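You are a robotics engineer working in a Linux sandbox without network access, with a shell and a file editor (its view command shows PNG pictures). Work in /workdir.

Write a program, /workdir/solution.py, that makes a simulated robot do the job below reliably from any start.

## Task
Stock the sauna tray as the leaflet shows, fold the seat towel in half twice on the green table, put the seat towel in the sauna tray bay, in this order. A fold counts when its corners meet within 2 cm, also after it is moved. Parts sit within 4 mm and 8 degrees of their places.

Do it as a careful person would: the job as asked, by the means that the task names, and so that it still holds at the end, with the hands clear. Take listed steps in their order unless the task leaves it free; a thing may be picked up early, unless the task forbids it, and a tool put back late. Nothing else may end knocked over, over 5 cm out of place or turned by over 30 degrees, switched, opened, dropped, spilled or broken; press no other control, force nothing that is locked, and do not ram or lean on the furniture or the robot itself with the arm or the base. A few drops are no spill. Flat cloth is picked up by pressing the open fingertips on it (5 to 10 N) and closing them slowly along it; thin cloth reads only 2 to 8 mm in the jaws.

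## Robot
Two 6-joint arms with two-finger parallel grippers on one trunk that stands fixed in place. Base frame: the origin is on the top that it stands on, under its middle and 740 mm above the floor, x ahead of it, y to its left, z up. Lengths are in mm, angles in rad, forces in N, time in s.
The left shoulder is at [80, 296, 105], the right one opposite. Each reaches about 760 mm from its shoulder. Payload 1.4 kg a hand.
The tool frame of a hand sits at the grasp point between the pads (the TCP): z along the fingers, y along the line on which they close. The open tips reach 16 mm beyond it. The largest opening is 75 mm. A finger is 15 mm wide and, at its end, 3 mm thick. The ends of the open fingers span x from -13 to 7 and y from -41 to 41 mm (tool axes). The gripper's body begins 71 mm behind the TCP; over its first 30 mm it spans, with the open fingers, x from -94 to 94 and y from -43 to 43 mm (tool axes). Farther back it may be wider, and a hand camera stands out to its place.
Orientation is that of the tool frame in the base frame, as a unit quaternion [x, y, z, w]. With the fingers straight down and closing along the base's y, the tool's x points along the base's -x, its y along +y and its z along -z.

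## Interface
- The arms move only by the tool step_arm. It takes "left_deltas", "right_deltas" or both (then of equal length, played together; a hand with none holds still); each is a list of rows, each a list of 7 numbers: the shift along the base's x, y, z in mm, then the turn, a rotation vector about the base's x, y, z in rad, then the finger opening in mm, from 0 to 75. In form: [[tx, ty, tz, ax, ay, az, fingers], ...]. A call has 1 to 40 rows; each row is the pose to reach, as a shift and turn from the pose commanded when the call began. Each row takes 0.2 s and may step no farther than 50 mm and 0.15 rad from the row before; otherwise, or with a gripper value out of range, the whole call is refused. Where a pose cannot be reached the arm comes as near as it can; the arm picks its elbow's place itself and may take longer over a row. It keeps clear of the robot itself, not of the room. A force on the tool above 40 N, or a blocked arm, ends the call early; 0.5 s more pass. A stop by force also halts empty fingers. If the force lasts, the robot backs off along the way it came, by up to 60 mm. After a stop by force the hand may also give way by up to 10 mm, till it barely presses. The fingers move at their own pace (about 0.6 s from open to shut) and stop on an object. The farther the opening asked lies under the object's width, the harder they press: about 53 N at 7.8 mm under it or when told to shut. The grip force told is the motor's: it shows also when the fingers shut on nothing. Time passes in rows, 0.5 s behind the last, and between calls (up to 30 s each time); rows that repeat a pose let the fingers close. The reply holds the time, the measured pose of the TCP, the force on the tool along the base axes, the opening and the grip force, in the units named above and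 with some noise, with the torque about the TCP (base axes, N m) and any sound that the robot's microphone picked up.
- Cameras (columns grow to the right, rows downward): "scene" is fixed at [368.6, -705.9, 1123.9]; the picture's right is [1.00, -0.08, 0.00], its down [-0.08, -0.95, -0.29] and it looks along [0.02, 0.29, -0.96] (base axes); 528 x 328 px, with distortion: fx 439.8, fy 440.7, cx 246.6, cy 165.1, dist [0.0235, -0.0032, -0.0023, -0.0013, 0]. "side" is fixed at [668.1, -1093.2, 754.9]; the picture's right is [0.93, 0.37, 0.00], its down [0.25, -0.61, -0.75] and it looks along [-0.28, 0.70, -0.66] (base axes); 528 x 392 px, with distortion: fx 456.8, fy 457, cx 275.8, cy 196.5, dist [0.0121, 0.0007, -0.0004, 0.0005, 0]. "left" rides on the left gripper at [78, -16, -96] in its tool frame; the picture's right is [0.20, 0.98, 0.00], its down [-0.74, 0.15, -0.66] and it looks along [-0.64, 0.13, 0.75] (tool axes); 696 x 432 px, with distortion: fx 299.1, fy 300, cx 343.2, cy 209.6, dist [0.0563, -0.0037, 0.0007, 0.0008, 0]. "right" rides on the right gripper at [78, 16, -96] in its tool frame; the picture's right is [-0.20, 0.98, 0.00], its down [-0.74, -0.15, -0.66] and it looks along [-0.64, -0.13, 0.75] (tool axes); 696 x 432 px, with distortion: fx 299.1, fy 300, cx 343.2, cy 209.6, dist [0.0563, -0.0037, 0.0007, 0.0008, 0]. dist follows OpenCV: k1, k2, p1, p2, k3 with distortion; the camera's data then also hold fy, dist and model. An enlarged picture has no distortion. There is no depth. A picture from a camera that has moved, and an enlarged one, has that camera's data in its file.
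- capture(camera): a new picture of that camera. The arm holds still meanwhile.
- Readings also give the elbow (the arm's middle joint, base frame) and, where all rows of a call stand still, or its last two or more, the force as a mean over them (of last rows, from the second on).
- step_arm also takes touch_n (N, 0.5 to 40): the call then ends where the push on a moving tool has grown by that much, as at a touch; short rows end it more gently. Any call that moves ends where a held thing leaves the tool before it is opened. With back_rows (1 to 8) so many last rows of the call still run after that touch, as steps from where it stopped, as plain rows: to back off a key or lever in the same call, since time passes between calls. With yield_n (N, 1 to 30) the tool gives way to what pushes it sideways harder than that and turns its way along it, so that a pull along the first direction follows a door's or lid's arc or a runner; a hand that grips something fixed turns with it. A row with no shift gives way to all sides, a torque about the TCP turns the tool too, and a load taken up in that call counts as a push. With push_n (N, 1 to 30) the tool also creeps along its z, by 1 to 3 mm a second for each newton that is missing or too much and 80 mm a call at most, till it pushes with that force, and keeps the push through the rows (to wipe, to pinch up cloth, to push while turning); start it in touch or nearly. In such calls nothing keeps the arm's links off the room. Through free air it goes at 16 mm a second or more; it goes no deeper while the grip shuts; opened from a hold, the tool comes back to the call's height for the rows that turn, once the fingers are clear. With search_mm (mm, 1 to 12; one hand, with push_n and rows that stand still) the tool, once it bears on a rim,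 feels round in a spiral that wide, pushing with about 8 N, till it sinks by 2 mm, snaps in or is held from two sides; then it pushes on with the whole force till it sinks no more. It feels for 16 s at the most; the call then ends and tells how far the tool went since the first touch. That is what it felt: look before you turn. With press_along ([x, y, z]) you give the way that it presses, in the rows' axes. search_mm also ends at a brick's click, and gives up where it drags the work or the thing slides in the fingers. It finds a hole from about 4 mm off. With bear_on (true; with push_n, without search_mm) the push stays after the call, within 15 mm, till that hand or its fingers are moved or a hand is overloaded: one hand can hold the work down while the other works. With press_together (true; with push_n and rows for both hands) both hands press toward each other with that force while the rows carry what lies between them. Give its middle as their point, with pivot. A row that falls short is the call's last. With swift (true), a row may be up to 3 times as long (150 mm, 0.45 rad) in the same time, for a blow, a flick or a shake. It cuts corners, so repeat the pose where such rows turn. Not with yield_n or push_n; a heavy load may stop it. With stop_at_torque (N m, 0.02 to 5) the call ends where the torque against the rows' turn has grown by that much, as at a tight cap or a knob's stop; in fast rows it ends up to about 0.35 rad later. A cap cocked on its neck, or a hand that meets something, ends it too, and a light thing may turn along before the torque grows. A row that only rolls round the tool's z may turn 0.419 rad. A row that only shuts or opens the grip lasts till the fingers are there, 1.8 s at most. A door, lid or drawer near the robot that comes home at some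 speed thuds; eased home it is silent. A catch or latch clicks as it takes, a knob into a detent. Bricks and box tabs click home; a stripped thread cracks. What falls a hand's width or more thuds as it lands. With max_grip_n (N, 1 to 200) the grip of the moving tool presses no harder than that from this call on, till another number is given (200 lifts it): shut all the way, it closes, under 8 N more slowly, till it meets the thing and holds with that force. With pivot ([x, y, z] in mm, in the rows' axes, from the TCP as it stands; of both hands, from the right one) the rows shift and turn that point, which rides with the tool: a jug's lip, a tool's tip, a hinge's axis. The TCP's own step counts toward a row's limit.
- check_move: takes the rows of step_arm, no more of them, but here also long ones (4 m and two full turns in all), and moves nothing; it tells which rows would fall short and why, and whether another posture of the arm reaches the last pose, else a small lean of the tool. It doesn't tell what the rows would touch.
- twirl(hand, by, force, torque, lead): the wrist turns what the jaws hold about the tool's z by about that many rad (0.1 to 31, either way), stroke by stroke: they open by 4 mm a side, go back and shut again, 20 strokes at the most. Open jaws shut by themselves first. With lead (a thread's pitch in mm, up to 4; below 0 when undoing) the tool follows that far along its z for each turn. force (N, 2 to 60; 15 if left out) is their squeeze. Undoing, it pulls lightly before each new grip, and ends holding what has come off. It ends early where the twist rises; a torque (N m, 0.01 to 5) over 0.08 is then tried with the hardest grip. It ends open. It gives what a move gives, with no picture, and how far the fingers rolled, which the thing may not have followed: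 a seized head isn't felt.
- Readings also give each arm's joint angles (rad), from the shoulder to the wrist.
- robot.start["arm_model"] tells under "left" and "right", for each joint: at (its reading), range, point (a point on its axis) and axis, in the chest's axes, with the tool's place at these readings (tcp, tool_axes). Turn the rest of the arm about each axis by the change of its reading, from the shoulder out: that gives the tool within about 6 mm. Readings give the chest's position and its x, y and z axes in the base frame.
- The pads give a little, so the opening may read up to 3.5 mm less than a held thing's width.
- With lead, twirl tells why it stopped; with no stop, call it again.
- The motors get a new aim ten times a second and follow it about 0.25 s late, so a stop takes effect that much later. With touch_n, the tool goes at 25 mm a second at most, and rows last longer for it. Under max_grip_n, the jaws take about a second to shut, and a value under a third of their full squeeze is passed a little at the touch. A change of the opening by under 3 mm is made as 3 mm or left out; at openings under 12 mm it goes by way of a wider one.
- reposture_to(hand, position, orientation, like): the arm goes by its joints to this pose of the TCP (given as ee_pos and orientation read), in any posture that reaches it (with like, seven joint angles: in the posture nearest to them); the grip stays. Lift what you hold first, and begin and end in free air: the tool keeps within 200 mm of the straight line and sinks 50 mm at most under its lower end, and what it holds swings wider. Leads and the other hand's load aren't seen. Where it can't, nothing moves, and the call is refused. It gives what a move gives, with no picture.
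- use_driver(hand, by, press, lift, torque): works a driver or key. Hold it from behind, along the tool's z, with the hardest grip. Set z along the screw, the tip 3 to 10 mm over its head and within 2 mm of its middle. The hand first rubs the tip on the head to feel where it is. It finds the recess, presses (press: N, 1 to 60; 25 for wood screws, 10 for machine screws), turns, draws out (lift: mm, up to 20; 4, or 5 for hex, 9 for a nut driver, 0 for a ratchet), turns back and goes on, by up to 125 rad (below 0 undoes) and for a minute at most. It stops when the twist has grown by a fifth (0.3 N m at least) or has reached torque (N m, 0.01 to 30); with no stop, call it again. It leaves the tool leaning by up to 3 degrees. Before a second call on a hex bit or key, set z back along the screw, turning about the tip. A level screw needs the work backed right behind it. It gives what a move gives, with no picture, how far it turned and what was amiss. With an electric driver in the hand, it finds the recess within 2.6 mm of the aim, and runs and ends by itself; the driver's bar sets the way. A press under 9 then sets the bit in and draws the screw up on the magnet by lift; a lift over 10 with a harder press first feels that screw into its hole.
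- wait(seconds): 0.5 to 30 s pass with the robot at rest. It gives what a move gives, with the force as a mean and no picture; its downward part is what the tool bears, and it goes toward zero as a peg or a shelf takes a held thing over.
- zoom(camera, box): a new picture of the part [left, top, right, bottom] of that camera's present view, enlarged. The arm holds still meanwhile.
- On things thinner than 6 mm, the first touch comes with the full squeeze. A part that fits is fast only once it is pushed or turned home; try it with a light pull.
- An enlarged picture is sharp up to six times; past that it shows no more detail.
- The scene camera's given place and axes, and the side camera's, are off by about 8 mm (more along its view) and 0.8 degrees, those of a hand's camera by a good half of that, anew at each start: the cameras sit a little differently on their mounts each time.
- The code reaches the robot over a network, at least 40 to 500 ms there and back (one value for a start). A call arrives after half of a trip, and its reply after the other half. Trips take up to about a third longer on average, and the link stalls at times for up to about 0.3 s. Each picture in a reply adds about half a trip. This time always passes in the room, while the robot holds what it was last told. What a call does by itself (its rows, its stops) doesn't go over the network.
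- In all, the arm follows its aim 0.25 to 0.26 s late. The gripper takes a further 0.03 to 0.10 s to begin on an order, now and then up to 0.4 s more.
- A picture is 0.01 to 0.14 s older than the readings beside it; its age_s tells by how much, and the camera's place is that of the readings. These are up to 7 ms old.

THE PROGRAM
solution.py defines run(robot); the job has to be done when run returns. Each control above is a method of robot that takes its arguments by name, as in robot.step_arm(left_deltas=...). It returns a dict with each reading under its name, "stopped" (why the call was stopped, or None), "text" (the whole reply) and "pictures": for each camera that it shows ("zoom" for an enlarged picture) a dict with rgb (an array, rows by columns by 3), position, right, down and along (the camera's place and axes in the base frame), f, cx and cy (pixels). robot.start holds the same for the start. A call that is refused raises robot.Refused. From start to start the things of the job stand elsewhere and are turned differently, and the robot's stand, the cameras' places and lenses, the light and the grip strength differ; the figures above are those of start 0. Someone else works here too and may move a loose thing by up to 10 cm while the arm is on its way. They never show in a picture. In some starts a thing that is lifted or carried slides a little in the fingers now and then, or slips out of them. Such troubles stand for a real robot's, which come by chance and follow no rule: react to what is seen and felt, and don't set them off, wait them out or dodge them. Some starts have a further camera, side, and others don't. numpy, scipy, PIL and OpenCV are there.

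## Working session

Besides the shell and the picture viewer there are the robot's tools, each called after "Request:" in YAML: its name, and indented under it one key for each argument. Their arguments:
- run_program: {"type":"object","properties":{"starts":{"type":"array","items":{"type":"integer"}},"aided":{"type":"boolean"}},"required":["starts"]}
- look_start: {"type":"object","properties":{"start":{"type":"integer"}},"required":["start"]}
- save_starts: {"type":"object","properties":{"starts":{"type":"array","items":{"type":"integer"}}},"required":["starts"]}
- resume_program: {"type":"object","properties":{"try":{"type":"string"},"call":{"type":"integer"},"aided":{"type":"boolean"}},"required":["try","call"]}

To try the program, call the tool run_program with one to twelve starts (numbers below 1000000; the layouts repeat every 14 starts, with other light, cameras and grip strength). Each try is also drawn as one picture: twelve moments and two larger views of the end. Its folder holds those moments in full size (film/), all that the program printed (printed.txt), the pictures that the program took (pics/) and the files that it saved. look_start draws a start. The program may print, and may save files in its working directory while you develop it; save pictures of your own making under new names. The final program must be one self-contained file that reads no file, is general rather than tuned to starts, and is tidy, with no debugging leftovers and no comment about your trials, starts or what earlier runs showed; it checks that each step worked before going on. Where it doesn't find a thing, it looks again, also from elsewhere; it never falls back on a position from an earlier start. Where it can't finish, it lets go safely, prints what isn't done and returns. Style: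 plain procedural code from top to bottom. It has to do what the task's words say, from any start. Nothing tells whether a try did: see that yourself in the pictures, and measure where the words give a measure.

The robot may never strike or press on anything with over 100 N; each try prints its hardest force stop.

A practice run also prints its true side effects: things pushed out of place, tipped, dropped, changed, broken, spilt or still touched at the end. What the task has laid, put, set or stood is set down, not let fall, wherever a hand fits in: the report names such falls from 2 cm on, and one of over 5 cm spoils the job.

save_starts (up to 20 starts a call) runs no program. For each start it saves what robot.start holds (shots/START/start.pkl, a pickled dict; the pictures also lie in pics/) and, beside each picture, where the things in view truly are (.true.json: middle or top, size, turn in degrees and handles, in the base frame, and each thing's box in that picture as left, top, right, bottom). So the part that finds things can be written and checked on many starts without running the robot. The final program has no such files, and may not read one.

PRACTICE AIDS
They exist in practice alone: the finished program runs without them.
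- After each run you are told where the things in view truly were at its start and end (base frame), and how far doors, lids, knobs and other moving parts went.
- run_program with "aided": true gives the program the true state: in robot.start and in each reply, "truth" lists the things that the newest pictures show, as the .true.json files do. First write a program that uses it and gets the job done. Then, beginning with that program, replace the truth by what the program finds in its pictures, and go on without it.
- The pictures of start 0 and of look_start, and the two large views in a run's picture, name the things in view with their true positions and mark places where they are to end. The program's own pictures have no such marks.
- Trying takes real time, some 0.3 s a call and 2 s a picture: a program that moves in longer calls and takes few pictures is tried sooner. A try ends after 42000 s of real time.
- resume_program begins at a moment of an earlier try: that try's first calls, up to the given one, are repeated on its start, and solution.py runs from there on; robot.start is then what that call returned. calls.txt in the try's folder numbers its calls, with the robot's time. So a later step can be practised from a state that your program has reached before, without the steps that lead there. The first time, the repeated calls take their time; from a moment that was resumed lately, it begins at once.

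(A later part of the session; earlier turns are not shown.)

```bash
cd /workdir && cat dev/src/50_planning.py dev/src/60_survey.py
```

```text
# ---------------------------------------------------------------- keeping clear

def solid(pose, size, radius=0.0):
    """A box with rounded upright edges that stands on the pose."""
    return SimpleNamespace(inverse=inv(pose @ shift(0, 0, size[2] / 2)).astype(np.float32),
                           half=np.float32(size) / 2, radius=np.float32(radius))


def part_solid(name, pose):
    part = PARTS[name]
    return solid(pose, part.size, part.size[0] / 2 if part.round else 2)


def tray_solids(job):
    """The block with the pockets and the three walls of the bay."""
    width, depth, top = TRAY_SIZE
    wall, block = (width - BAY_SIZE[0]) / 2, depth / 2 + BAY_MIDDLE[1] - BAY_SIZE[1] / 2
    boxes = [(0, (block - depth) / 2, width, block), (0, (depth - wall) / 2, width, wall),
             ((width - wall) / 2, 0, wall, depth), ((wall - width) / 2, 0, wall, depth)]
    return [solid(job.tray @ shift(x, y, 0), (*size, top)) for x, y, *size in boxes]


def ground(job, points):
    """The height of table, bay or pocket block under the points."""
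    flat = (points[..., :2] - job.tray[:2, 3]) @ job.tray[:2, :2]
    in_bay = (abs(flat - BAY_MIDDLE) < np.array(BAY_SIZE) / 2).all(-1)
    return np.where(in_bay, TRAY_FLOOR, TRAY_SIZE[2] * (abs(flat) < np.array(TRAY_SIZE[:2]) / 2).all(-1))


def solids_but(job, *names):
    """The room, the tray, the towel and the parts, without the named ones."""
    things = {name: part_solid(name, pose) for name, pose in job.poses.items()}
    things.update(job.fixtures, towel=job.towel)
    return [thing for name, thing in things.items() if thing and name not in names] + tray_solids(job)


def distance(balls, solids):
    """How far each set of spheres stays from the solids."""
    centres = balls[..., :3].reshape(-1, 3).astype(np.float32)
    nearest = np.full(len(centres), 200, np.float32)
    for thing in solids:
        x, y, z = abs(thing.inverse[:3, :3] @ centres.T + thing.inverse[:3, 3:]) - thing.half[:, None]
        x, y = x + thing.radius, y + thing.radius
        flat = np.sqrt(np.maximum(x, 0) ** 2 + np.maximum(y, 0) ** 2) + np.minimum(np.maximum(x, y), 0) - thing.radius
        outside = np.sqrt(np.maximum(flat, 0) ** 2 + np.maximum(z, 0) ** 2)
        nearest = np.minimum(nearest, outside + np.minimum(np.maximum(flat, z), 0))
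    return (nearest.reshape(balls.shape[:-1]) - balls[..., 3]).min(-1)


def apart(balls, others):
    """How far each set of spheres stays from another."""
    a, b = balls[..., :3], others[..., :3]
    squares = (a ** 2).sum(-1)[..., None] + (b ** 2).sum(-1)[..., None, :] - 2 * a @ np.swapaxes(b, -1, -2)
    return (np.sqrt(np.maximum(squares, 0)) - balls[..., 3:] - others[..., None, :, 3]).min((-1, -2))


def clearance(job, hand, q, opening, solids, load=None):
    """How far the arm and its load (spheres in the tool's frame) stay from everything, in each posture."""
    upper, fore, wrist, tool = true_links(job, hand, np.nan_to_num(q))
    fingers = moved(tool, np.vstack(hand_spheres(hand, opening) + ([] if load is None else [load])))
    arm = np.concatenate([moved(fore, LINK_SPHERES[1]), moved(wrist, LINK_SPHERES[2])], -2)
    base = moved(upper, LINK_SPHERES[0])
    whole = np.concatenate([fingers, arm, base], -2)
    other = np.vstack(body_now(job, "left" if hand == "right" else "right")[4:])[::2]
    floor = np.minimum(ground(job, tool[..., :3, 3]), TRAY_FLOOR)
    return np.min([distance(whole[..., :-len(LINK_SPHERES[0]), :], solids), 2 * distance(base, solids),
                   (whole[..., 2] - whole[..., 3]).min(-1) + 6 - floor,
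                   apart(fingers, base[..., LINK_SPHERES[0][:, 2] < 180, :]) - 10, apart(fingers, moved(shift(*arm_foot(hand)), FOOT_SPHERES)) - 11,
                   apart(whole[..., ::3, :], other) - 15, 400 * joint_room(q)], 0)


def route(job, hand, start, goal, opening, solids, load=None):
    """A joint path that bends round whatever stands between two postures."""
    share = np.linspace(0, 1, 25)
    eased = (1 - np.cos(np.pi * share)) / 2
    line = start + eased[:, None] * (goal - start)
    bends = np.stack([np.sin(np.pi * share), np.sin(2 * np.pi * share), np.sin(3 * np.pi * share)], 1)
    ends = clearance(job, hand, line[[0, -1]], opening, solids, load)
    if ends[1] < -3:
        raise Trouble(f"no room for the {hand} arm at its goal")
    wanted = np.minimum(np.minimum(ends[0] + 120 * share, ends[1] + 120 * (1 - share)), 28)
    rng, best = np.random.default_rng(0), np.zeros((3, 6))
    for attempt, spread in enumerate([0, 0.06, 0.12, 0.08, 0.04, 0.03] + [0.3, 0.15, 0.08, 0.04] * 5):
        weights = best * rng.uniform(0.7, 1, (50 if spread else 1, 1, 1))
        weights += spread * rng.normal(size=weights.shape) * [[1], [0.5], [0.3]]
        weights[0] = best
        paths = line + bends @ weights
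        room = clearance(job, hand, paths, opening, solids, load)
        lack = np.maximum(wanted - room, 0)
        tool = true_links(job, hand, paths)[3][..., :3, 3]
        risk = np.maximum(tool[..., 2] - 320, 0) / 10 + (0 if load is None else np.maximum(40 - on_table(job, tool), 0) / 5)
        i = ((lack ** 2 + risk ** 2).sum(1) + 300 * (weights ** 2).sum((1, 2))).argmin()
        best = weights[i]
        if (attempt == 0 and lack[i].max() < 3) or (attempt % 4 == 1 and attempt > 1 and (room[i] > np.minimum(wanted - 4, 16)).all()):
            return paths[i]
    if (room[i] > np.minimum(wanted - 4, 6)).all():
        return paths[i]
    raise Trouble(f"no free way for the {hand} arm")


def travel(job, hand, goal, opening=None, load=None):
    """Take the arm to a posture; an opening is made on the way."""
    wide = max(gap(job, hand), opening or 0)
    path = route(job, hand, joints_now(job, hand), goal, wide, solids_but(job), load)
    follow(job, {hand: path}, 33, None if opening is None else {hand: opening})


def viewpoints(job, hand, point, near, far):
    """Postures, in no order, in which the hand is well clear and its camera sees a point past the fingers."""
    low, high = [-0.7, -0.6, -1.1, near, -0.3, -0.5], [0.7, 1.0, 1.1, far, 0.3, -0.2]
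    yaw, tilt, roll, reach, column, row = np.random.default_rng(1).uniform(low, high, (2500, 6)).T
    tools = tool_at(np.zeros((len(yaw), 3)), heading(point - arm_foot(hand)) + yaw, tilt, roll)
    sight_line = reach[:, None] * unit(np.c_[column, row, np.ones(len(row))])
    tools[:, :3, 3] = point - apply(tools @ mount(job, hand), sight_line[:, None])[:, 0]
    q = joints_for(job, hand, tools)
    q = q[(joint_room(q) > 0.1) & (q[:, 1] > -0.6) & (tools[:, 2, 3] > 140)]
    room = clearance(job, hand, q, 75, solids_but(job))
    q = q[room > np.clip(room.max(initial=0) - 8, 10, 35)]
    if not len(q):
        raise Trouble(f"the {hand} camera can't get a view")
    return q


def nearest(postures, q):
    return postures[abs(postures - q).max(1).argmin()]


# ---------------------------------------------------------------- finding things

PARKED = {"right": np.array([-2.3, -0.2, 1.4, 1.0, 1.57, 0.0])}
HEADINGS = np.arange(24) * np.pi / 12


def level(pose):
    """The pose set upright on the table."""
    return shift(pose[0, 3], pose[1, 3], 0) @ turn(2, heading(pose[:3, 0]))


def middle_of(thing, pose):
    return apply(pose, np.array([[0, 0, thing.size[2] / 2]]))[..., 0, :]


def around(thing, pose, margin):
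    """The corners of a box that encloses the thing with a margin."""
    return apply(pose, grid([-1, 1], [-1, 1], [-1, 1]) * (thing.size / 2 + margin) + [0, 0, thing.size[2] / 2])


def resting_doubt(thing, pose, sideways, yaw):
    return doubt_about(pose, shift(*middle_of(thing, pose)), (sideways, sideways, 0.8), (0.006, 0.006, yaw))


def distinct(thing, poses, scores, spacing, count):
    """The best few of the poses that differ from one another by the spacing or more."""
    poses, chosen = poses[np.argsort(-scores)], []
    while len(poses) and len(chosen) < count:
        chosen.append(poses[0])
        poses = poses[norm(around(thing, poses, 0) - around(thing, poses[0], 0), axis=2).max(1) > spacing]
    return chosen


def merit(found):
    return found.colour + found.share


def hide_parts(job, view, behind=None):
    """Mask the known parts, or only those that stand nearer to the camera than the given pose."""
    covered = SimpleNamespace(**vars(view))
    covered.hidden = view.hidden.copy()
    for name, pose in job.poses.items():
        if behind is None or norm((pose - view.pose)[:2, 3]) < norm((behind - view.pose)[:2, 3]) - 1:
            for piece in PARTS[name].pieces:
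                hide(covered, apply(pose, piece))
    return covered


def find_tray(job):
    """The tray's pose as the scene camera sees it."""
    view = look(job, "scene")
    centre = unproject(view, cv2.minMaxLoc(cv2.GaussianBlur(likeness(view, "tray"), (0, 0), 20))[3], 0)
    x, y, yaw = grid(np.arange(-75, 76, 15), np.arange(-75, 76, 15), HEADINGS).T
    poses = shift(centre[0] + x, centre[1] + y, 0) @ turn(2, yaw)
    pose = poses[colour_scores(view, TRAY, poses, 3).argmax()]
    view = hide_parts(job, look(job, "scene", around(TRAY, pose, 40)))
    found = locate(view, TRAY, pose, doubt_about(pose, view.pose, 6, 0.012) + resting_doubt(TRAY, pose, 12, 0.08))
    if found.share < 0.55:
        raise Trouble("the tray is not to be seen")
    return found.pose


def note_room(job, view):
    """Add what the view shows of the table's top and of the wall at its edge."""
    green = cv2.morphologyEx(np.uint8((likeness(view, "table") > 0.6) & (view.hidden == 0)), cv2.MORPH_OPEN, np.ones((7, 7)))
    wall = cv2.morphologyEx(np.uint8(likeness(view, "wall") > 0.7) & np.uint8(view.colour[..., 0] > 0.68), cv2.MORPH_OPEN, np.ones((3, 3)))
    pixels = np.argwhere(green - cv2.erode(green, None))[:, ::-1]
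    points = unproject(view, pixels, 0)[:, :2]
    close = (norm(points, axis=1) < 1300) & (norm(points - view.pose[:2, 3], axis=1) < 2.5 * view.pose[2, 3])
    walled = cv2.dilate(wall, np.ones((15, 15)))[pixels[:, 1], pixels[:, 0]] > 0
    job.table = cv2.convexHull(np.vstack([job.table, points[close]]).astype(np.float32))[:, 0]
    job.wall_foot = np.vstack([job.wall_foot, points[close & walled & (norm(points, axis=1) < 850)]])
    if len(job.wall_foot) > 30:
        foot = np.unique(np.round(job.wall_foot / 5), axis=0) * 5
        a, b = foot[np.random.default_rng(0).integers(len(foot), size=(2, 200))]
        across = unit(b - a + 0.1)[:, ::-1] * [1, -1]
        near = abs(foot @ across.T - (a * across).sum(1)) < 10
        dx, dy, x, y = cv2.fitLine(np.float32(foot[near[:, near.sum(0).argmax()]]), cv2.DIST_L2, 0, 0.01, 0.01)[:, 0]
        along = np.array([dx, dy]) * np.sign(dx * y - dy * x)
        job.fixtures["wall"] = solid(shift(x, y, -100) @ turn(2, heading(along)) @ shift(0, 200, 0), (4000, 400, 2000))


def on_table(job, points):
    """How far inside the table's known top the points lie."""
    outward = unit(np.roll(job.table, -1, 0) - job.table)[:, ::-1] * [1, -1]
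    return ((job.table * outward).sum(1) - points[..., :2] @ outward.T).min(-1)


def find_leaflet(job, view):
    x, y, yaw = grid(np.arange(-200, 1100, 30), np.arange(-900, 900, 30), HEADINGS).T
    poses = shift(x, y, 0) @ turn(2, yaw) @ turn(0, LEAFLET_LEAN)
    white = sample(cv2.blur(likeness(view, "paper"), (25, 25)), project(view, middle_of(LEAFLET, poses))[:, None])[:, 0]
    facing = (unit(poses[:, :2, 3] - job.tray[:2, 3]) * unit(poses[:, :2, 1])).sum(1)
    poses = poses[(white > 0.3) & (on_table(job, poses[:, :2, 3]) > 0) & (facing > 0.3)]
    found = max((locate(view, LEAFLET, pose, resting_doubt(LEAFLET, pose, 15, 0.1))
                 for pose in distinct(LEAFLET, poses, colour_scores(view, LEAFLET, poses, 2), 60, 4)), key=merit, default=None)
    if not found or found.colour < 0.3:
        raise Trouble("the leaflet is not to be seen")
    job.leaflet = found.pose
    job.fixtures["leaflet"] = solid(found.pose @ shift(0, 40, -30), LEAFLET.size + [0, 80, 30])


def stances(part):
    """The ways in which a part can stand or lie with its middle over the origin."""
    lying = [turn(0, np.pi / 2) @ turn(2, k * np.pi / 2) for k in range(1 if part.round else 4 // len(part.turns))]
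    poses = [turn(2, HEADINGS[:24 // len(part.turns)])]
    for T in lying:
        poses.append(shift(0, 0, abs(T[2, :3]) @ part.size / 2) @ turn(2, HEADINGS) @ T @ shift(0, 0, -part.size[2] / 2))
    return np.vstack(poses)


def candidates(job, view, name, places):
    """Likely poses of a part at some of these places, and their scores."""
    part = PARTS[name]
    places = np.c_[places[:, :2], ground(job, places)]
    others = [part_solid(other, pose) for other, pose in job.poses.items() if other != name] + list(job.fixtures.values())
    places = places[distance(np.c_[places + [0, 0, 9], np.zeros(len(places))][:, None], others) > 8]
    alike = np.max([likeness(view, list(COLOURS)[int(i)]) for i in set(part.skin[:, 7])], 0) * (1 - view.hidden)
    poses = (shift(*places.T)[:, None] @ stances(part)).reshape(-1, 4, 4)
    poses = poses[sample(cv2.blur(alike, (3, 3)), project(view, middle_of(part, poses))[:, None])[:, 0] > 0.4]
    poses = poses[np.argsort(-colour_scores(view, part, poses, 8))[:1200]]
    return poses, colour_scores(view, part, poses) + 0.05 * (poses[:, 2, 2] > 0.5)


def places_round(point, reach, step):
    offsets = np.arange(-reach, reach + 1, step)
    return grid(point[0] + offsets, point[1] + offsets, [0])


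def find_near(job, view, name, point, reach):
    """The best sighting of a part within reach of a point, or None."""
    part = PARTS[name]
    poses, scores = candidates(job, view, name, places_round(point, reach, 4 if reach < 30 else 8))
    sightings = [locate(view, part, pose, resting_doubt(part, pose, 3, 0.12)) for pose in distinct(part, poses, scores, 12, 4)]
    return max(sightings, key=merit, default=None)


def find_parts(job, camera):
    """Look all over the table for the parts whose places are not known, with each likely place enlarged."""
    places = places_round((400, -200), 650, 8)
    places = places[(on_table(job, places) > 0) & (norm(places - arm_foot("right"), axis=1) < 720)]
    whole = hide_parts(job, look(job, camera))
    places = places[norm(places - whole.pose[:3, 3], axis=1) < 2.2 * whole.pose[2, 3]]
    pixels = project(whole, places + [0, 0, 20])
    busy = sample(likeness(whole, "table") + whole.hidden, pixels[:, None], 1)[:, 0] < 0.3
    busy &= distance(np.c_[places + [0, 0, 20], np.zeros(len(places))][:, None], list(job.fixtures.values())) > 0
    tile_size = whole.size / (4.5 if camera == "scene" else 2)
    tiles, views = np.floor(pixels / tile_size), []
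    for tile in np.unique(tiles[busy], axis=0):
        if (tiles[busy] == tile).all(1).sum() > 3:
            view = look(job, camera, unproject(whole, (tile + grid([-0.3, 1.3], [-0.3, 1.3])) * tile_size, 20))
            hide(view, around(LEAFLET, job.leaflet, 5))
            views.append((view, places[(tiles == tile).all(1)]))
    for name in reversed(PARTS):
        if name in job.poses or not views:
            continue
        part, best = PARTS[name], None
        poses, scores = map(np.concatenate, zip(*[candidates(job, view, name, spots) for view, spots in views]))
        for pose in distinct(part, poses, scores, 1.2 * part.size[2], 7):
            close = hide_parts(job, look(job, camera, around(part, pose, 30)), pose)
            found = find_near(job, close, name, middle_of(part, pose), 16)
            if found and (best is None or merit(found) > merit(best)):
                best = found
            if best and merit(best) > 1.18:
                break
        if best and merit(best) > 1.0:
            job.poses[name] = best.pose


def towel_mask(job, view):
    """The pixels of the towel: the patch of beige and blue on the table that has the most blue in it."""
    view = hide_parts(job, view)
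    hide(view, around(TRAY, job.tray, 3))
    hide(view, around(LEAFLET, job.leaflet, 12))
    red, blue, light = cv2.split(view.colour)
    ground = unproject(view, np.dstack(np.meshgrid(*map(np.arange, view.size)))[::4, ::4], 0)
    inside = cv2.resize(np.float32(on_table(job, ground)), view.hidden.shape[::-1]) > 0
    cloth = (red + blue > 0.17 - 0.15 * np.minimum(light, 0)) & (light > -0.85) & inside & (view.hidden == 0)
    size = 2 * int(1.5 * view.scale) + 3
    count, labels = cv2.connectedComponents(cv2.morphologyEx(np.uint8(cloth), cv2.MORPH_OPEN, np.ones((size, size))))
    stripes = np.bincount(labels.ravel(), (np.clip(blue - red - 0.1, 0, 0.3) * (labels > 0)).ravel(), count)
    if stripes.max() < 30 * view.scale ** 2:
        raise Trouble("the towel is not to be seen")
    outlines = cv2.findContours(np.uint8(labels == stripes.argmax()), cv2.RETR_EXTERNAL, cv2.CHAIN_APPROX_NONE)[0]
    return cv2.fillPoly(np.zeros_like(view.hidden), outlines, 1)


def see_towel(job, camera):
    """An enlarged view of the towel, and its pixels in it."""
    view = look(job, camera)
    points = unproject(view, np.argwhere(towel_mask(job, view))[:, ::-1], 0)
    view = look(job, camera, grid(*zip(points.min(0) - [70, 70, 0], points.max(0) + [70, 70, 0])))
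    return view, towel_mask(job, view)


def note_towel(job):
    """Note the heap of the towel as a thing to keep clear of."""
    view, mask = see_towel(job, "scene")
    points = unproject(view, np.argwhere(mask)[:, ::-1], 20)
    (x, y), size, degrees = cv2.minAreaRect(np.float32(points[:, :2]))
    job.towel = solid(shift(x, y, 0) @ turn(2, np.radians(degrees)), (size[0] - 15, size[1] - 15, 50), min(size) / 2 - 8)


def fit_arm(job, hand, sightings, tray_spread):
    """Fit the arm's errors, and the tray's place within its spread, to the hand camera's sightings of the tray."""
    q, seen, weights = (np.array(column) for column in zip(*sightings))
    arm, spread = job.arms[hand], np.r_[ERROR_SPREAD, tray_spread]

    def misfit(x):
        arm.errors, (dx, dy, yaw) = np.split(x * spread, [15])
        tray = job.tray @ shift(dx, dy, 0) @ turn(2, yaw)
        off = (weights @ to_vector(inv(tray) @ true_links(job, hand, q)[3] @ mount(job, hand) @ seen)[..., None])[..., 0]
        return np.r_[(off / (1 + (off ** 2).sum(1, keepdims=True) / 20) ** 0.25).ravel(), x]

    result = least_squares(misfit, np.zeros(18))
    good = norm(misfit(result.x)[:-18].reshape(-1, 6), axis=1) < 4.5
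    dx, dy, yaw = result.x[15:] * tray_spread
    return job.tray @ shift(dx, dy, 0) @ turn(2, yaw), good.sum()


def calibrate(job, hand, near, far, tray_spread):
    """Learn where the hand truly is by looking at the tray from many sides. Gives the tray's pose that fits best."""
    postures = viewpoints(job, hand, apply(job.tray, np.array([[0, -50, 30]]))[0], near, far)
    chosen = [nearest(postures, joints_now(job, hand))]
    while len(chosen) < 9:
        chosen.append(postures[norm(postures[:, None] - chosen, axis=2).min(1).argmax()])
    sightings, tray, good = [], job.tray, 0
    while chosen:
        travel(job, hand, chosen.pop(norm(chosen - joints_now(job, hand), axis=1).argmin()), 75)
        view = hide_parts(job, look(job, hand, around(TRAY, tray, 60)))
        found = locate(view, TRAY, tray, doubt_about(tray, view.pose, *((12, 0.055) if good < 4 else (6, 0.015))))
        if found.share > 0.55:
            doubt = 4 * inv(found.information + 1e-6 * np.eye(6)) + doubt_about(tray, view.pose, 0.7, 0.002)
            sightings.append((joints_now(job, hand), inv(view.pose) @ found.pose, inv(np.linalg.cholesky(doubt))))
            tray, good = fit_arm(job, hand, sightings, np.array(tray_spread))
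    if good < 6:
        raise Trouble(f"the {hand} camera's views of the tray do not agree")
    return tray


def shift_world(job, change):
    """Correct all that the scene camera has found by the same small move."""
    job.tray, job.leaflet, job.scene_pose = change @ [job.tray, job.leaflet, job.scene_pose]
    job.poses = {name: change @ pose for name, pose in job.poses.items()}
    job.table, job.wall_foot = (points @ change[:2, :2].T + change[:2, 3] for points in (job.table, job.wall_foot))
    for name, thing in dict(job.fixtures, towel=job.towel).items():
        if name != "trunk":
            thing.inverse = np.float32(thing.inverse @ inv(change))


def survey(job):
    """Find tray, room and parts with the scene camera; the tray then serves to correct that camera's pose."""
    seen = find_tray(job)
    job.tray = level(seen)
    job.scene_pose = job.tray @ inv(seen) @ job.scene_pose
    job.table, job.wall_foot = np.zeros((0, 2)), np.zeros((0, 2))
    view = look(job, "scene")
    note_room(job, view)
    find_leaflet(job, view)
    find_parts(job, "scene")
    note_towel(job)


def begin(robot):
    job = SimpleNamespace(robot=robot, reading=robot.start, arms={}, cameras={}, poses={}, fixtures={},
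                          stocked=[], barred=[], load=None, towel=None, rng=np.random.default_rng(0))
    for camera in ("scene", *SIDE):
        job.cameras[camera] = make_view(robot.capture(camera=camera)["pictures"][camera])
    job.scene_pose = job.cameras["scene"].pose
    for hand in SIDE:
        given = inv(links(hand, joints_now(job, hand))[3]) @ job.cameras[hand].pose
        job.arms[hand] = SimpleNamespace(errors=np.zeros(15), mount=given, opening=75.0)
    job.fixtures["trunk"] = solid(np.eye(4), (110, 110, 2000), 55)
    return job


def rise(job, hand):
    """Lift the hand straight out of the things on the table, tipping it forward to reach that high."""
    tool = tool_now(job, hand)
    outward = turn(2, heading(tool[:3, 3] - arm_foot(hand)))
    lifted = outward @ turn(1, -0.9) @ inv(outward) @ tool
    lifted[:3, 3] = tool[:3, 3] + [0, 0, 150]
    follow(job, {hand: straight(job, hand, lifted)})
```

```bash
cd /workdir && cat dev/src/70_grasps.py dev/src/99_run.py dev/hooks.py dev/build.sh dev/x2.py
```

```text
# ---------------------------------------------------------------- choosing grasps

PICK_PLAY, RELEASE_PLAY = 16, 12


def grasps_of(name):
    """The ways to take a part: tool poses in its frame, the widths between the pads, and how much each is worth."""
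    part = PARTS[name]
    top = part.size[2] - (32 if part.round else 8)
    sides = np.arange(1 if part.round else 4 // len(part.turns)) * np.pi / 2
    side, tilt, height, offset = grid(sides, np.radians(np.arange(-180, 180, 6)), np.arange(top, 10, -8), [-1, 0, 1]).T
    across = abs(np.sin(side)) > 0.5
    width, face = np.where(across, *part.size[:2]), np.where(across, *part.size[1::-1])
    wide = (face > 38) & (not part.round)
    tools = turn(2, side) @ shift(offset * np.where(wide, face / 2 - 11, 20.5 - face / 2), 0, height) @ turn(1, -tilt) @ DOWN
    body = moved(tools, np.vstack(hand_spheres("right", 0)[4:]))
    fits = (distance(body, [part_solid(name, np.eye(4))]) > 10) & ((offset == 0) | wide | (offset * np.sin(tilt) < -0.6))
    worth = -2.0 * across - 1.5 * abs(offset) - 0.06 * abs(height - 0.6 * part.size[2])
    return SimpleNamespace(tool=tools[fits], width=width[fits], worth=worth[fits])


def some(grasps, chosen):
    return SimpleNamespace(**{key: values[chosen] for key, values in vars(grasps).items()})


def pocket_pose(job, name):
    return job.tray @ shift(*PARTS[name].pocket, TRAY_FLOOR)


def backed_off(tool, length):
    return tool @ shift(0, 0, -np.asarray(length))


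def rate_grasps(job, name, grasps, poses, play_room, solids):
    """For each pose of the part and each grasp, the best tool pose and a score for the room that it has.

    The hand has to come along its fingers, open by play_room, and rise or sink with the part.
    """
    tools = poses[:, None, None] @ turn(2, PARTS[name].turns)[:, None] @ grasps.tool
    q = joints_for(job, "right", tools)
    scores = np.full(tools.shape[:3], -np.inf)
    at = np.nonzero((joint_room(q) > 0.06) & (q[..., 1] > -0.8) & (abs(q[..., 4] - np.pi / 2) < 1.25) & (tools[..., 2, 2] < 0.15))
    room = np.full(len(at[0]), 16.0)
    for back, up in ((0, 0), (0, 38), (55, 0), (28, 0), (0, 19)):
        for width in set(grasps.width):
            i = np.nonzero((room > 0) & (grasps.width[at[2]] == width))[0]
            if len(i):
                way = joints_for(job, "right", shift(0, 0, up) @ backed_off(tools[at][i], back))
                room[i] = np.minimum(room[i], clearance(job, "right", way, min(width + play_room * (up == 0), 75), solids))
    strain = 3 * abs(q[at][:, 4] - np.pi / 2) + 0.7 * abs(q[at][:, 5])
    strain += 4 * (joint_room(joints_for(job, "right", shift(0, 0, 65) @ tools[at])) < 0)
    scores[at] = np.where(room > 3, room - strain, -np.inf)
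    best = scores.argmax(1)[:, None]
    return np.take_along_axis(tools, best[..., None, None], 1)[:, 0], np.take_along_axis(scores, best, 1)[:, 0]


def rate_picks(job, name, grasps, *ignored):
    tools, scores = rate_grasps(job, name, grasps, job.poses[name][None], PICK_PLAY, solids_but(job, name, *ignored))
    lever = norm((tools[0, :, :3, 3] - middle_of(PARTS[name], job.poses[name]))[:, :2], axis=1)
    q = joints_for(job, "right", tools[0])
    failed = sum(abs(q - barred).max(1) < 0.2 for barred in job.barred)
    return tools[0], scores[0] - 0.05 * lever - 6 * failed


def rate_insertions(job, name, grasps, *ignored):
    """Like rate_grasps, for the pocket; the hand camera has to see the part's foot."""
    tools, scores = rate_grasps(job, name, grasps, pocket_pose(job, name)[None], RELEASE_PLAY, solids_but(job, name, *ignored))
    foot = inv(grasps.tool @ mount(job, "right"))[:, :3, 3]
    slope = foot[:, 1] / np.maximum(foot[:, 2], 1)
    tilt = np.arccos(np.clip(-grasps.tool[:, 2, 2], -1, 1))
    return tools[0], np.where((slope > -0.55) & (slope < -0.1), scores[0] - 2 * tilt, -np.inf)


def both(a, b):
    """The score of two things that both have to go well."""
    return 0.8 * np.minimum(a, b) + 0.2 * np.maximum(a, b)


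def best_few(scores, count):
    return np.argsort(-scores)[:min(count, np.isfinite(scores).sum())]


def flattened(job, name, pose):
    """The nearest pose in which the part rests squarely on what is under it."""
    part = PARTS[name]
    axis = abs(pose[2, :3]).argmax()
    up = np.eye(3)[axis] * np.sign(pose[2, axis]) if axis == 2 or not part.round else unit(pose[2, :3] * [1, 1, 0])
    rest = to_pose(np.r_[0, 0, 0, Rotation.align_vectors([0, 0, 1], pose[:3, :3] @ up)[0].as_rotvec()]) @ pose
    middle = middle_of(part, pose)
    rest[:3, 3] += [*middle[:2], ground(job, middle) + part.size[axis] / 2] - middle_of(part, rest)
    return rest


def free_spots(job, name, stance, shunned):
    """Some poses on the open table or in the bay, well away from the shunned solids, where the part can be set down."""
    part = PARTS[name]
    places = places_round(arm_foot("right"), 570, 15)
    places[:, 2] = ground(job, places)
    within = abs(norm(places[:, :2] - arm_foot("right")[:2], axis=1) - 355) < 215
    places = places[within & (on_table(job, places) > 70) & (places[:, 2] <= TRAY_FLOOR)]
    stance = shift(*-middle_of(part, stance) * [1, 1, 0] - [0, 0, apply(stance, part.pieces[0])[:, 2].min()]) @ stance
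    poses = shift(*job.rng.choice(places, 2500).T) @ turn(2, job.rng.uniform(0, 2 * np.pi, 2500)) @ stance
    skin = moved(poses, np.c_[part.skin[::9, :3], np.zeros(len(part.skin[::9]))])
    return poses[(distance(skin, solids_but(job, name)) > 25) & (distance(skin, shunned) > 110)][:400]


def rate_relays(job, name, grasps, takers, onward, spots):
    """For each of the takers, where best to set the part down for a grasp that has a good onward score."""
    tools, scores = np.zeros_like(grasps.tool), np.full(len(onward), -np.inf)
    seconds, solids = best_few(onward, 12), solids_but(job, name)
    if len(seconds) and len(takers) and len(spots):
        again = both(rate_grasps(job, name, some(grasps, seconds), spots, PICK_PLAY, solids)[1], onward[seconds]).max(1)
        kept = np.argsort(-again)[:6000 // len(takers)]
        sets, set_scores = rate_grasps(job, name, some(grasps, takers), spots[kept], PICK_PLAY, solids)
        total = both(set_scores + grasps.worth[takers], again[kept, None]) - 1 - 4 * (spots[kept, :1, 3] < 60)
        tools[takers], scores[takers] = sets[total.argmax(0), np.arange(len(takers))], total.max(0)
    return tools, scores


def plan_move(job, name, shunned=(), held=None):
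    """The grasp and tool poses that take a part to its pocket, or else to a spot where it can be taken better.

    With solids to shun, the part is only to be moved out of their way. With held, the grasp is already made.
    """
    grasps = grasps_of(name)
    if held is None:
        pose = job.poses[name]
        picks, pick_scores = rate_picks(job, name, grasps)
    else:
        pose = tool_now(job, "right") @ held
        grasps.tool[0], grasps.width[0], grasps.worth[0] = inv(held), round(gap(job, "right")) + 2, 0
        picks, pick_scores = pose @ grasps.tool, np.where(np.arange(len(grasps.tool)), -np.inf, 10)
    places, direct = rate_insertions(job, name, grasps)
    direct, takers = direct + grasps.worth, best_few(pick_scores + grasps.worth, 40)
    options = [] if shunned else [(places, direct, True)]
    for stage in range(4):
        if options and max(both(pick_scores, scores).max() for _, scores, _ in options) > min(6, direct.max() - 2) - 2 * stage:
            break
        upright = free_spots(job, name, np.eye(4), shunned)
        if stage % 2 == 0 or pose[2, 2] > 0.9:
            options.append((*rate_relays(job, name, grasps, takers, direct, upright), False))
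        else:
            lying = flattened(job, name, pose)
            tools = shift(0, 0, -ground(job, lying[:3, 3])) @ lying @ turn(2, PARTS[name].turns)[:, None] @ grasps.tool
            from_above = np.nonzero(((tools[..., 2, 2] < -0.6) & (tools[..., 2, 3] > 15)).any(0) & (grasps.tool[:, 2, 2] < 0.1))[0]
            standing = rate_relays(job, name, grasps, job.rng.permutation(from_above)[:80], direct, upright)[1]
            options.append((*rate_relays(job, name, grasps, takers, standing, free_spots(job, name, lying, shunned)), False))
    places, scores, pocket = max(options, key=lambda option: both(pick_scores, option[1]).max())
    i = both(pick_scores, scores).argmax()
    return SimpleNamespace(name=name, score=both(pick_scores, scores)[i], grasp=grasps.tool[i], width=grasps.width[i],
                           pick=picks[i], rest=places[i] @ inv(grasps.tool[i]), pocket=pocket)


def plan_step(job, name):
    """The next move towards stocking a part: its own, or that of a neighbour that leaves the arm no room."""
    grasps = grasps_of(name)
    loose = [other for other in job.poses if other != name and other not in job.stocked]
    for rate, least in ((rate_insertions, 0), (rate_picks, 2)):
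        now = rate(job, name, grasps)[1].max()
        if now < least:
            freed = np.array([rate(job, name, grasps, other)[1].max() for other in loose])
            for i in best_few(freed, 3):
                if freed[i] > now + 3:
                    aside = plan_move(job, loose[i], [part_solid(other, job.poses[other]) for other in (name, loose[i])])
                    if aside.score > now:
                        return aside
    plan = plan_move(job, name)
    if not np.isfinite(plan.score):
        raise Trouble(f"the hand has no way to take the {name}")
    return plan


# ---------------------------------------------------------------- the job

def prepare(job):
    """Clear the scene camera's view, find everything, and learn the right arm's errors."""
    if tool_now(job, "right")[1, 3] > -450:
        rise(job, "right")
    follow(job, {"right": np.array([joints_now(job, "right"), PARKED["right"]])})
    survey(job)
    shift_world(job, calibrate(job, "right", 280, 420, (15, 15, 0.015)) @ inv(job.tray))


def run(robot):
    job = begin(robot)
    prepare(job)
    for name in PARTS:
        stock(job, name)


# ================= dev hooks
import pickle as _pk, time as _tm, traceback as _tb, functools as _ft
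_NAMES={'pumice stone':'pumice stone','nail brush':'nail brush','soap':'tar soap bar','sand timer':'sauna sand timer','tar bottle':'tar shampoo bottle','birch bottle':'birch scent bottle','honey bottle':'sauna honey bottle','lotion bottle':'lotion bottle'}
_D=SimpleNamespace(calls=[],events=[],truth={},fresh={},job=None,t=0,lines=[],states={})
def _f(x,n=1): return ' '.join(('%%.%df'%n)%v for v in np.ravel(x))
def _log(*a):
    s='%d t%.0f '%(len(_D.calls),_D.t)+' '.join(map(str,a)); _D.lines.append(s)
class _Robot:
    def __init__(s,robot): s.robot=robot; s.start=robot.start; s.Refused=robot.Refused
    def __getattr__(s,name):
        def call(**kw):
            r=getattr(s.robot,name)(**kw)
            keep={k:v for k,v in r.items() if k!='pictures'}
            keep['pictures']={c:{k:v for k,v in p.items() if k!='rgb'} for c,p in (r.get('pictures') or {}).items()}
            _D.calls.append((name,kw,keep)); _D.t=r.get('t',_D.t)
            if r.get('truth') is not None and r.get('pictures'):
                _D.fresh={t['name']:t for t in r['truth']}; _D.truth.update(_D.fresh)
            if name=='step_arm':
                opts={k:v for k,v in kw.items() if 'deltas' not in k and k!='press_along'}
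                for h in SIDE:
                    if h+'_deltas' in kw:
                        _log('  step',h[0],len(kw[h+'_deltas']),'d',_f(kw[h+'_deltas'][-1][:3]),'at',_f(r[h+'_ee_pos'],0),'F',_f(r[h+'_force'],0),'gap',r[h+'_finger_gap'],r[h+'_grasp_force'],opts or '',(r['stopped'] or '')[:90])
            return r
        return call
def _name(thing): return 'tray' if thing is TRAY else 'leaflet' if thing is LEAFLET else [n for n,p in PARTS.items() if p is thing][0]
def _wrap(name,after=None,before=None):
    f=globals()[name]
    def g(*a,**k):
        if before: before(*a,**k)
        r=f(*a,**k)
        if after: after(r,*a,**k)
        return r
    globals()[name]=g
def _after_look(v,job,camera,points=None): v.call=len(_D.calls); v.camera=camera; _D.events.append(('look',v.call,camera,v.pose.copy(),v.scale,np.packbits(v.hidden)))
def _after_locate(r,view,thing,expected,doubt):
    n=_name(thing); t=_D.fresh.get(_NAMES.get(n,'sauna tray' if n=='tray' else '')); err=''
    if t: err='err '+_f(middle_of(thing,r.pose)-t['centre'])
    d=to_vector(inv(expected)@r.pose)
    _D.events.append(('locate',view.call,n,expected,doubt,r,np.packbits(view.hidden),view.floor))
    _log('  locate',view.call,view.camera,n,'col %.2f share %.2f'%(r.colour,r.share),'moved',_f(d[:3]),'|',_f(np.degrees(d[3:])),err)
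_wrap('look',_after_look); _wrap('locate',_after_locate)
def _after_fit(r,job,hand,s,spread): _log(' fit',hand,r[1],len(s),_f(np.degrees(job.arms[hand].errors[:6])),'|',_f(job.arms[hand].errors[6:12]),'tray',_f(r[0][:2,3]))
_wrap('fit_arm',_after_fit)
def _after_plan(p,job,name):
    G=p.grasp; _log('PLAN',p.name,'pocket' if p.pocket else 'relay','%.0f t%d h%d w%d'%(p.score,np.degrees(np.arctan2(-G[2,0],-G[2,2])),G[2,3],p.width))
_wrap('plan_step',_after_plan)
def _after_tray(r,job):
    _D.events.append(('tray',len(_D.calls),r)); name=job.load and job.load.name
    if name: _log(' tray',_f((r-job.tray)[:3,3]),'foot',_f((inv(r@shift(*PARTS[name].pocket,30))@load_pose(job))[:3,3]),'tilt',_f(np.degrees(to_vector(inv(r)@load_pose(job))[3:])))
_wrap('see_tray',_after_tray)
def _before_held(job,*a,**k): _D.held=job.load.held.copy()
def _after_held(view,job,*a,**k):
    view=SimpleNamespace(call=len(_D.calls))
    name=job.load.name; pose=load_pose(job); t=_D.fresh.get(_NAMES[name]); d=to_vector(job.load.held@inv(_D.held))
    _D.events.append(('locate',view.call,name,tool_now(job,'right')@_D.held,None,SimpleNamespace(pose=pose)))
    _log('  held',view.call,name,'moved',_f(d[:3]),'|',_f(np.degrees(d[3:])),'err',_f(middle_of(PARTS[name],pose)-t['centre']) if t else '')
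_wrap('see_load',_after_held,_before_held)
_D.tip=None
def _before_tip(job,seat,side): _D.tip=job.tray@seat; _D.trace=[]; _D.held0=job.load.held.copy()
def _after_tip(r,job,seat,side):
    _log('TIP',job.load.name,_f(side[:2]),'depth %.1f'%r,'dz %.1f'%((load_pose(job)-tool_now(job,'right')@_D.held0)[2,3]),'|'.join(_D.trace[-4:])); _D.tip=None
_wrap('tip_in',_after_tip,_before_tip)
def _after_play(r,job,*a,**k):
    if _D.tip is not None and job.load: _D.trace.append(_f((inv(_D.tip)@load_pose(job))[:3,3]*[1,1,-1]+[0,0,25],0)+' F%.0f'%job.reading['right_force'][2]+('*' if r else ''))
_wrap('play',_after_play)
_wrap('seat_merits',lambda r,job,view,name:_log('seated',name,_f(r,2)))
_print=print
def print(*a): _log('SAY',*a); _print(*a)
def _snap(label):
    def f(job,*a,**k):
        _log(label.upper(),*[x for x in a if isinstance(x,str)])
        _D.states[len(_D.calls),label]=_pk.dumps({k:v for k,v in vars(job).items() if k not in('robot','cameras','reading')})
    return f
for _n in ('survey','calibrate','stock','look_over','take','set_down','insert','let_go','find_parts','recover'): _wrap(_n,before=_snap(_n))
_wrap('begin',lambda job,robot: setattr(_D,'job',job))
def _resume(robot,folder,n):
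    rec=_pk.load(open('/workdir/runs/'+folder+'/rec.pkl','rb'))
    key=[k for k in rec['states'] if k[0]<=n][-1]
    job=SimpleNamespace(**_pk.loads(rec['states'][key])); job.robot=robot; _D.job=job
    job.cameras={c:make_view(robot.capture(camera=c)['pictures'][c]) for c in ('scene','left','right')}
    job.reading=robot.wait(seconds=0.5)
    return job
_run=globals().get('_main',run)
def run(robot):
    t0=_tm.process_time()
    try: _run(_Robot(robot))
    except Exception:
        _log('CRASH',' < '.join(l.strip().replace('File "solution.py", line ','') for l in _tb.format_exc().split('\n')[::-1] if l and (', line' in l or l[0]!=' ') and ' in g' not in l)); _print(_tb.format_exc().strip().split('\n')[-1])
    _log('END cpu %.0f'%(_tm.process_time()-t0),len(_D.job.stocked)); _print(_D.lines[-1])
    open('log.txt','w').write('\n'.join(_D.lines)+'\n')
    _pk.dump({'start':{k:v for k,v in robot.start.items() if k!='pictures'},'calls':_D.calls,'events':_D.events,'states':_D.states},open('rec.pkl','wb'))
#!/bin/sh
# build.sh [extra files]: sources + hooks -> solution.py
cd /workdir; cat dev/src/*.py "$@" dev/hooks.py > solution.py; python -c "import ast;ast.parse(open('solution.py').read())"

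def _main(robot):
    job=begin(robot); job.table=np.array([[-2000,-2000],[2000,-2000],[2000,2000],[-2000,2000.]])
    rng=np.random.default_rng(1); out=[]
    q=joints_for(job,'right',tool_at([230,-300,175],0,0.1))
    follow(job,{'right':np.array([joints_now(job,'right'),[-1,-0.2,1.4,1.2,1.57,0],q])})
    start=links('right',joints_now(job,'right'))[3]
    while len(out)<500:
        r,b,z=rng.uniform(70,190),rng.uniform(-0.9,0.9),rng.uniform(20,100); o=float(rng.choice([36,58]))
        T=shift(60+r*np.cos(b),-300+r*np.sin(b),z)@turn(2,b+rng.uniform(-1.9,1.9))@turn(1,-rng.uniform(-0.9,0.5))@DOWN
        q=joints_for(job,'right',T)
        if joint_room(q)<0.05: continue
        up,fo,wr,tool=true_links(job,'right',q); f=moved(tool,np.vstack(hand_spheres('right',o)))
        d=min(apart(f,moved(up,LINK_SPHERES[0])),apart(f,moved(shift(*arm_foot('right')),FOOT_SPHERES)))
        if not -15<d<35: continue
        rows=[[*(P[:3,3]-start[:3,3]),*to_vector(P@inv(start))[3:],o] for P in (shift(0,0,175-z)@shift(40*np.cos(b),40*np.sin(b),0)@T,shift(40*np.cos(b),40*np.sin(b),40)@T,T)]
        try: t=robot.check_move(right_deltas=np.array(rows).tolist())['text']
        except robot.Refused as e: t='REF '+str(e)
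        out.append((q,o,t))
    _pk.dump(out,open('self.pkl','wb'))
```

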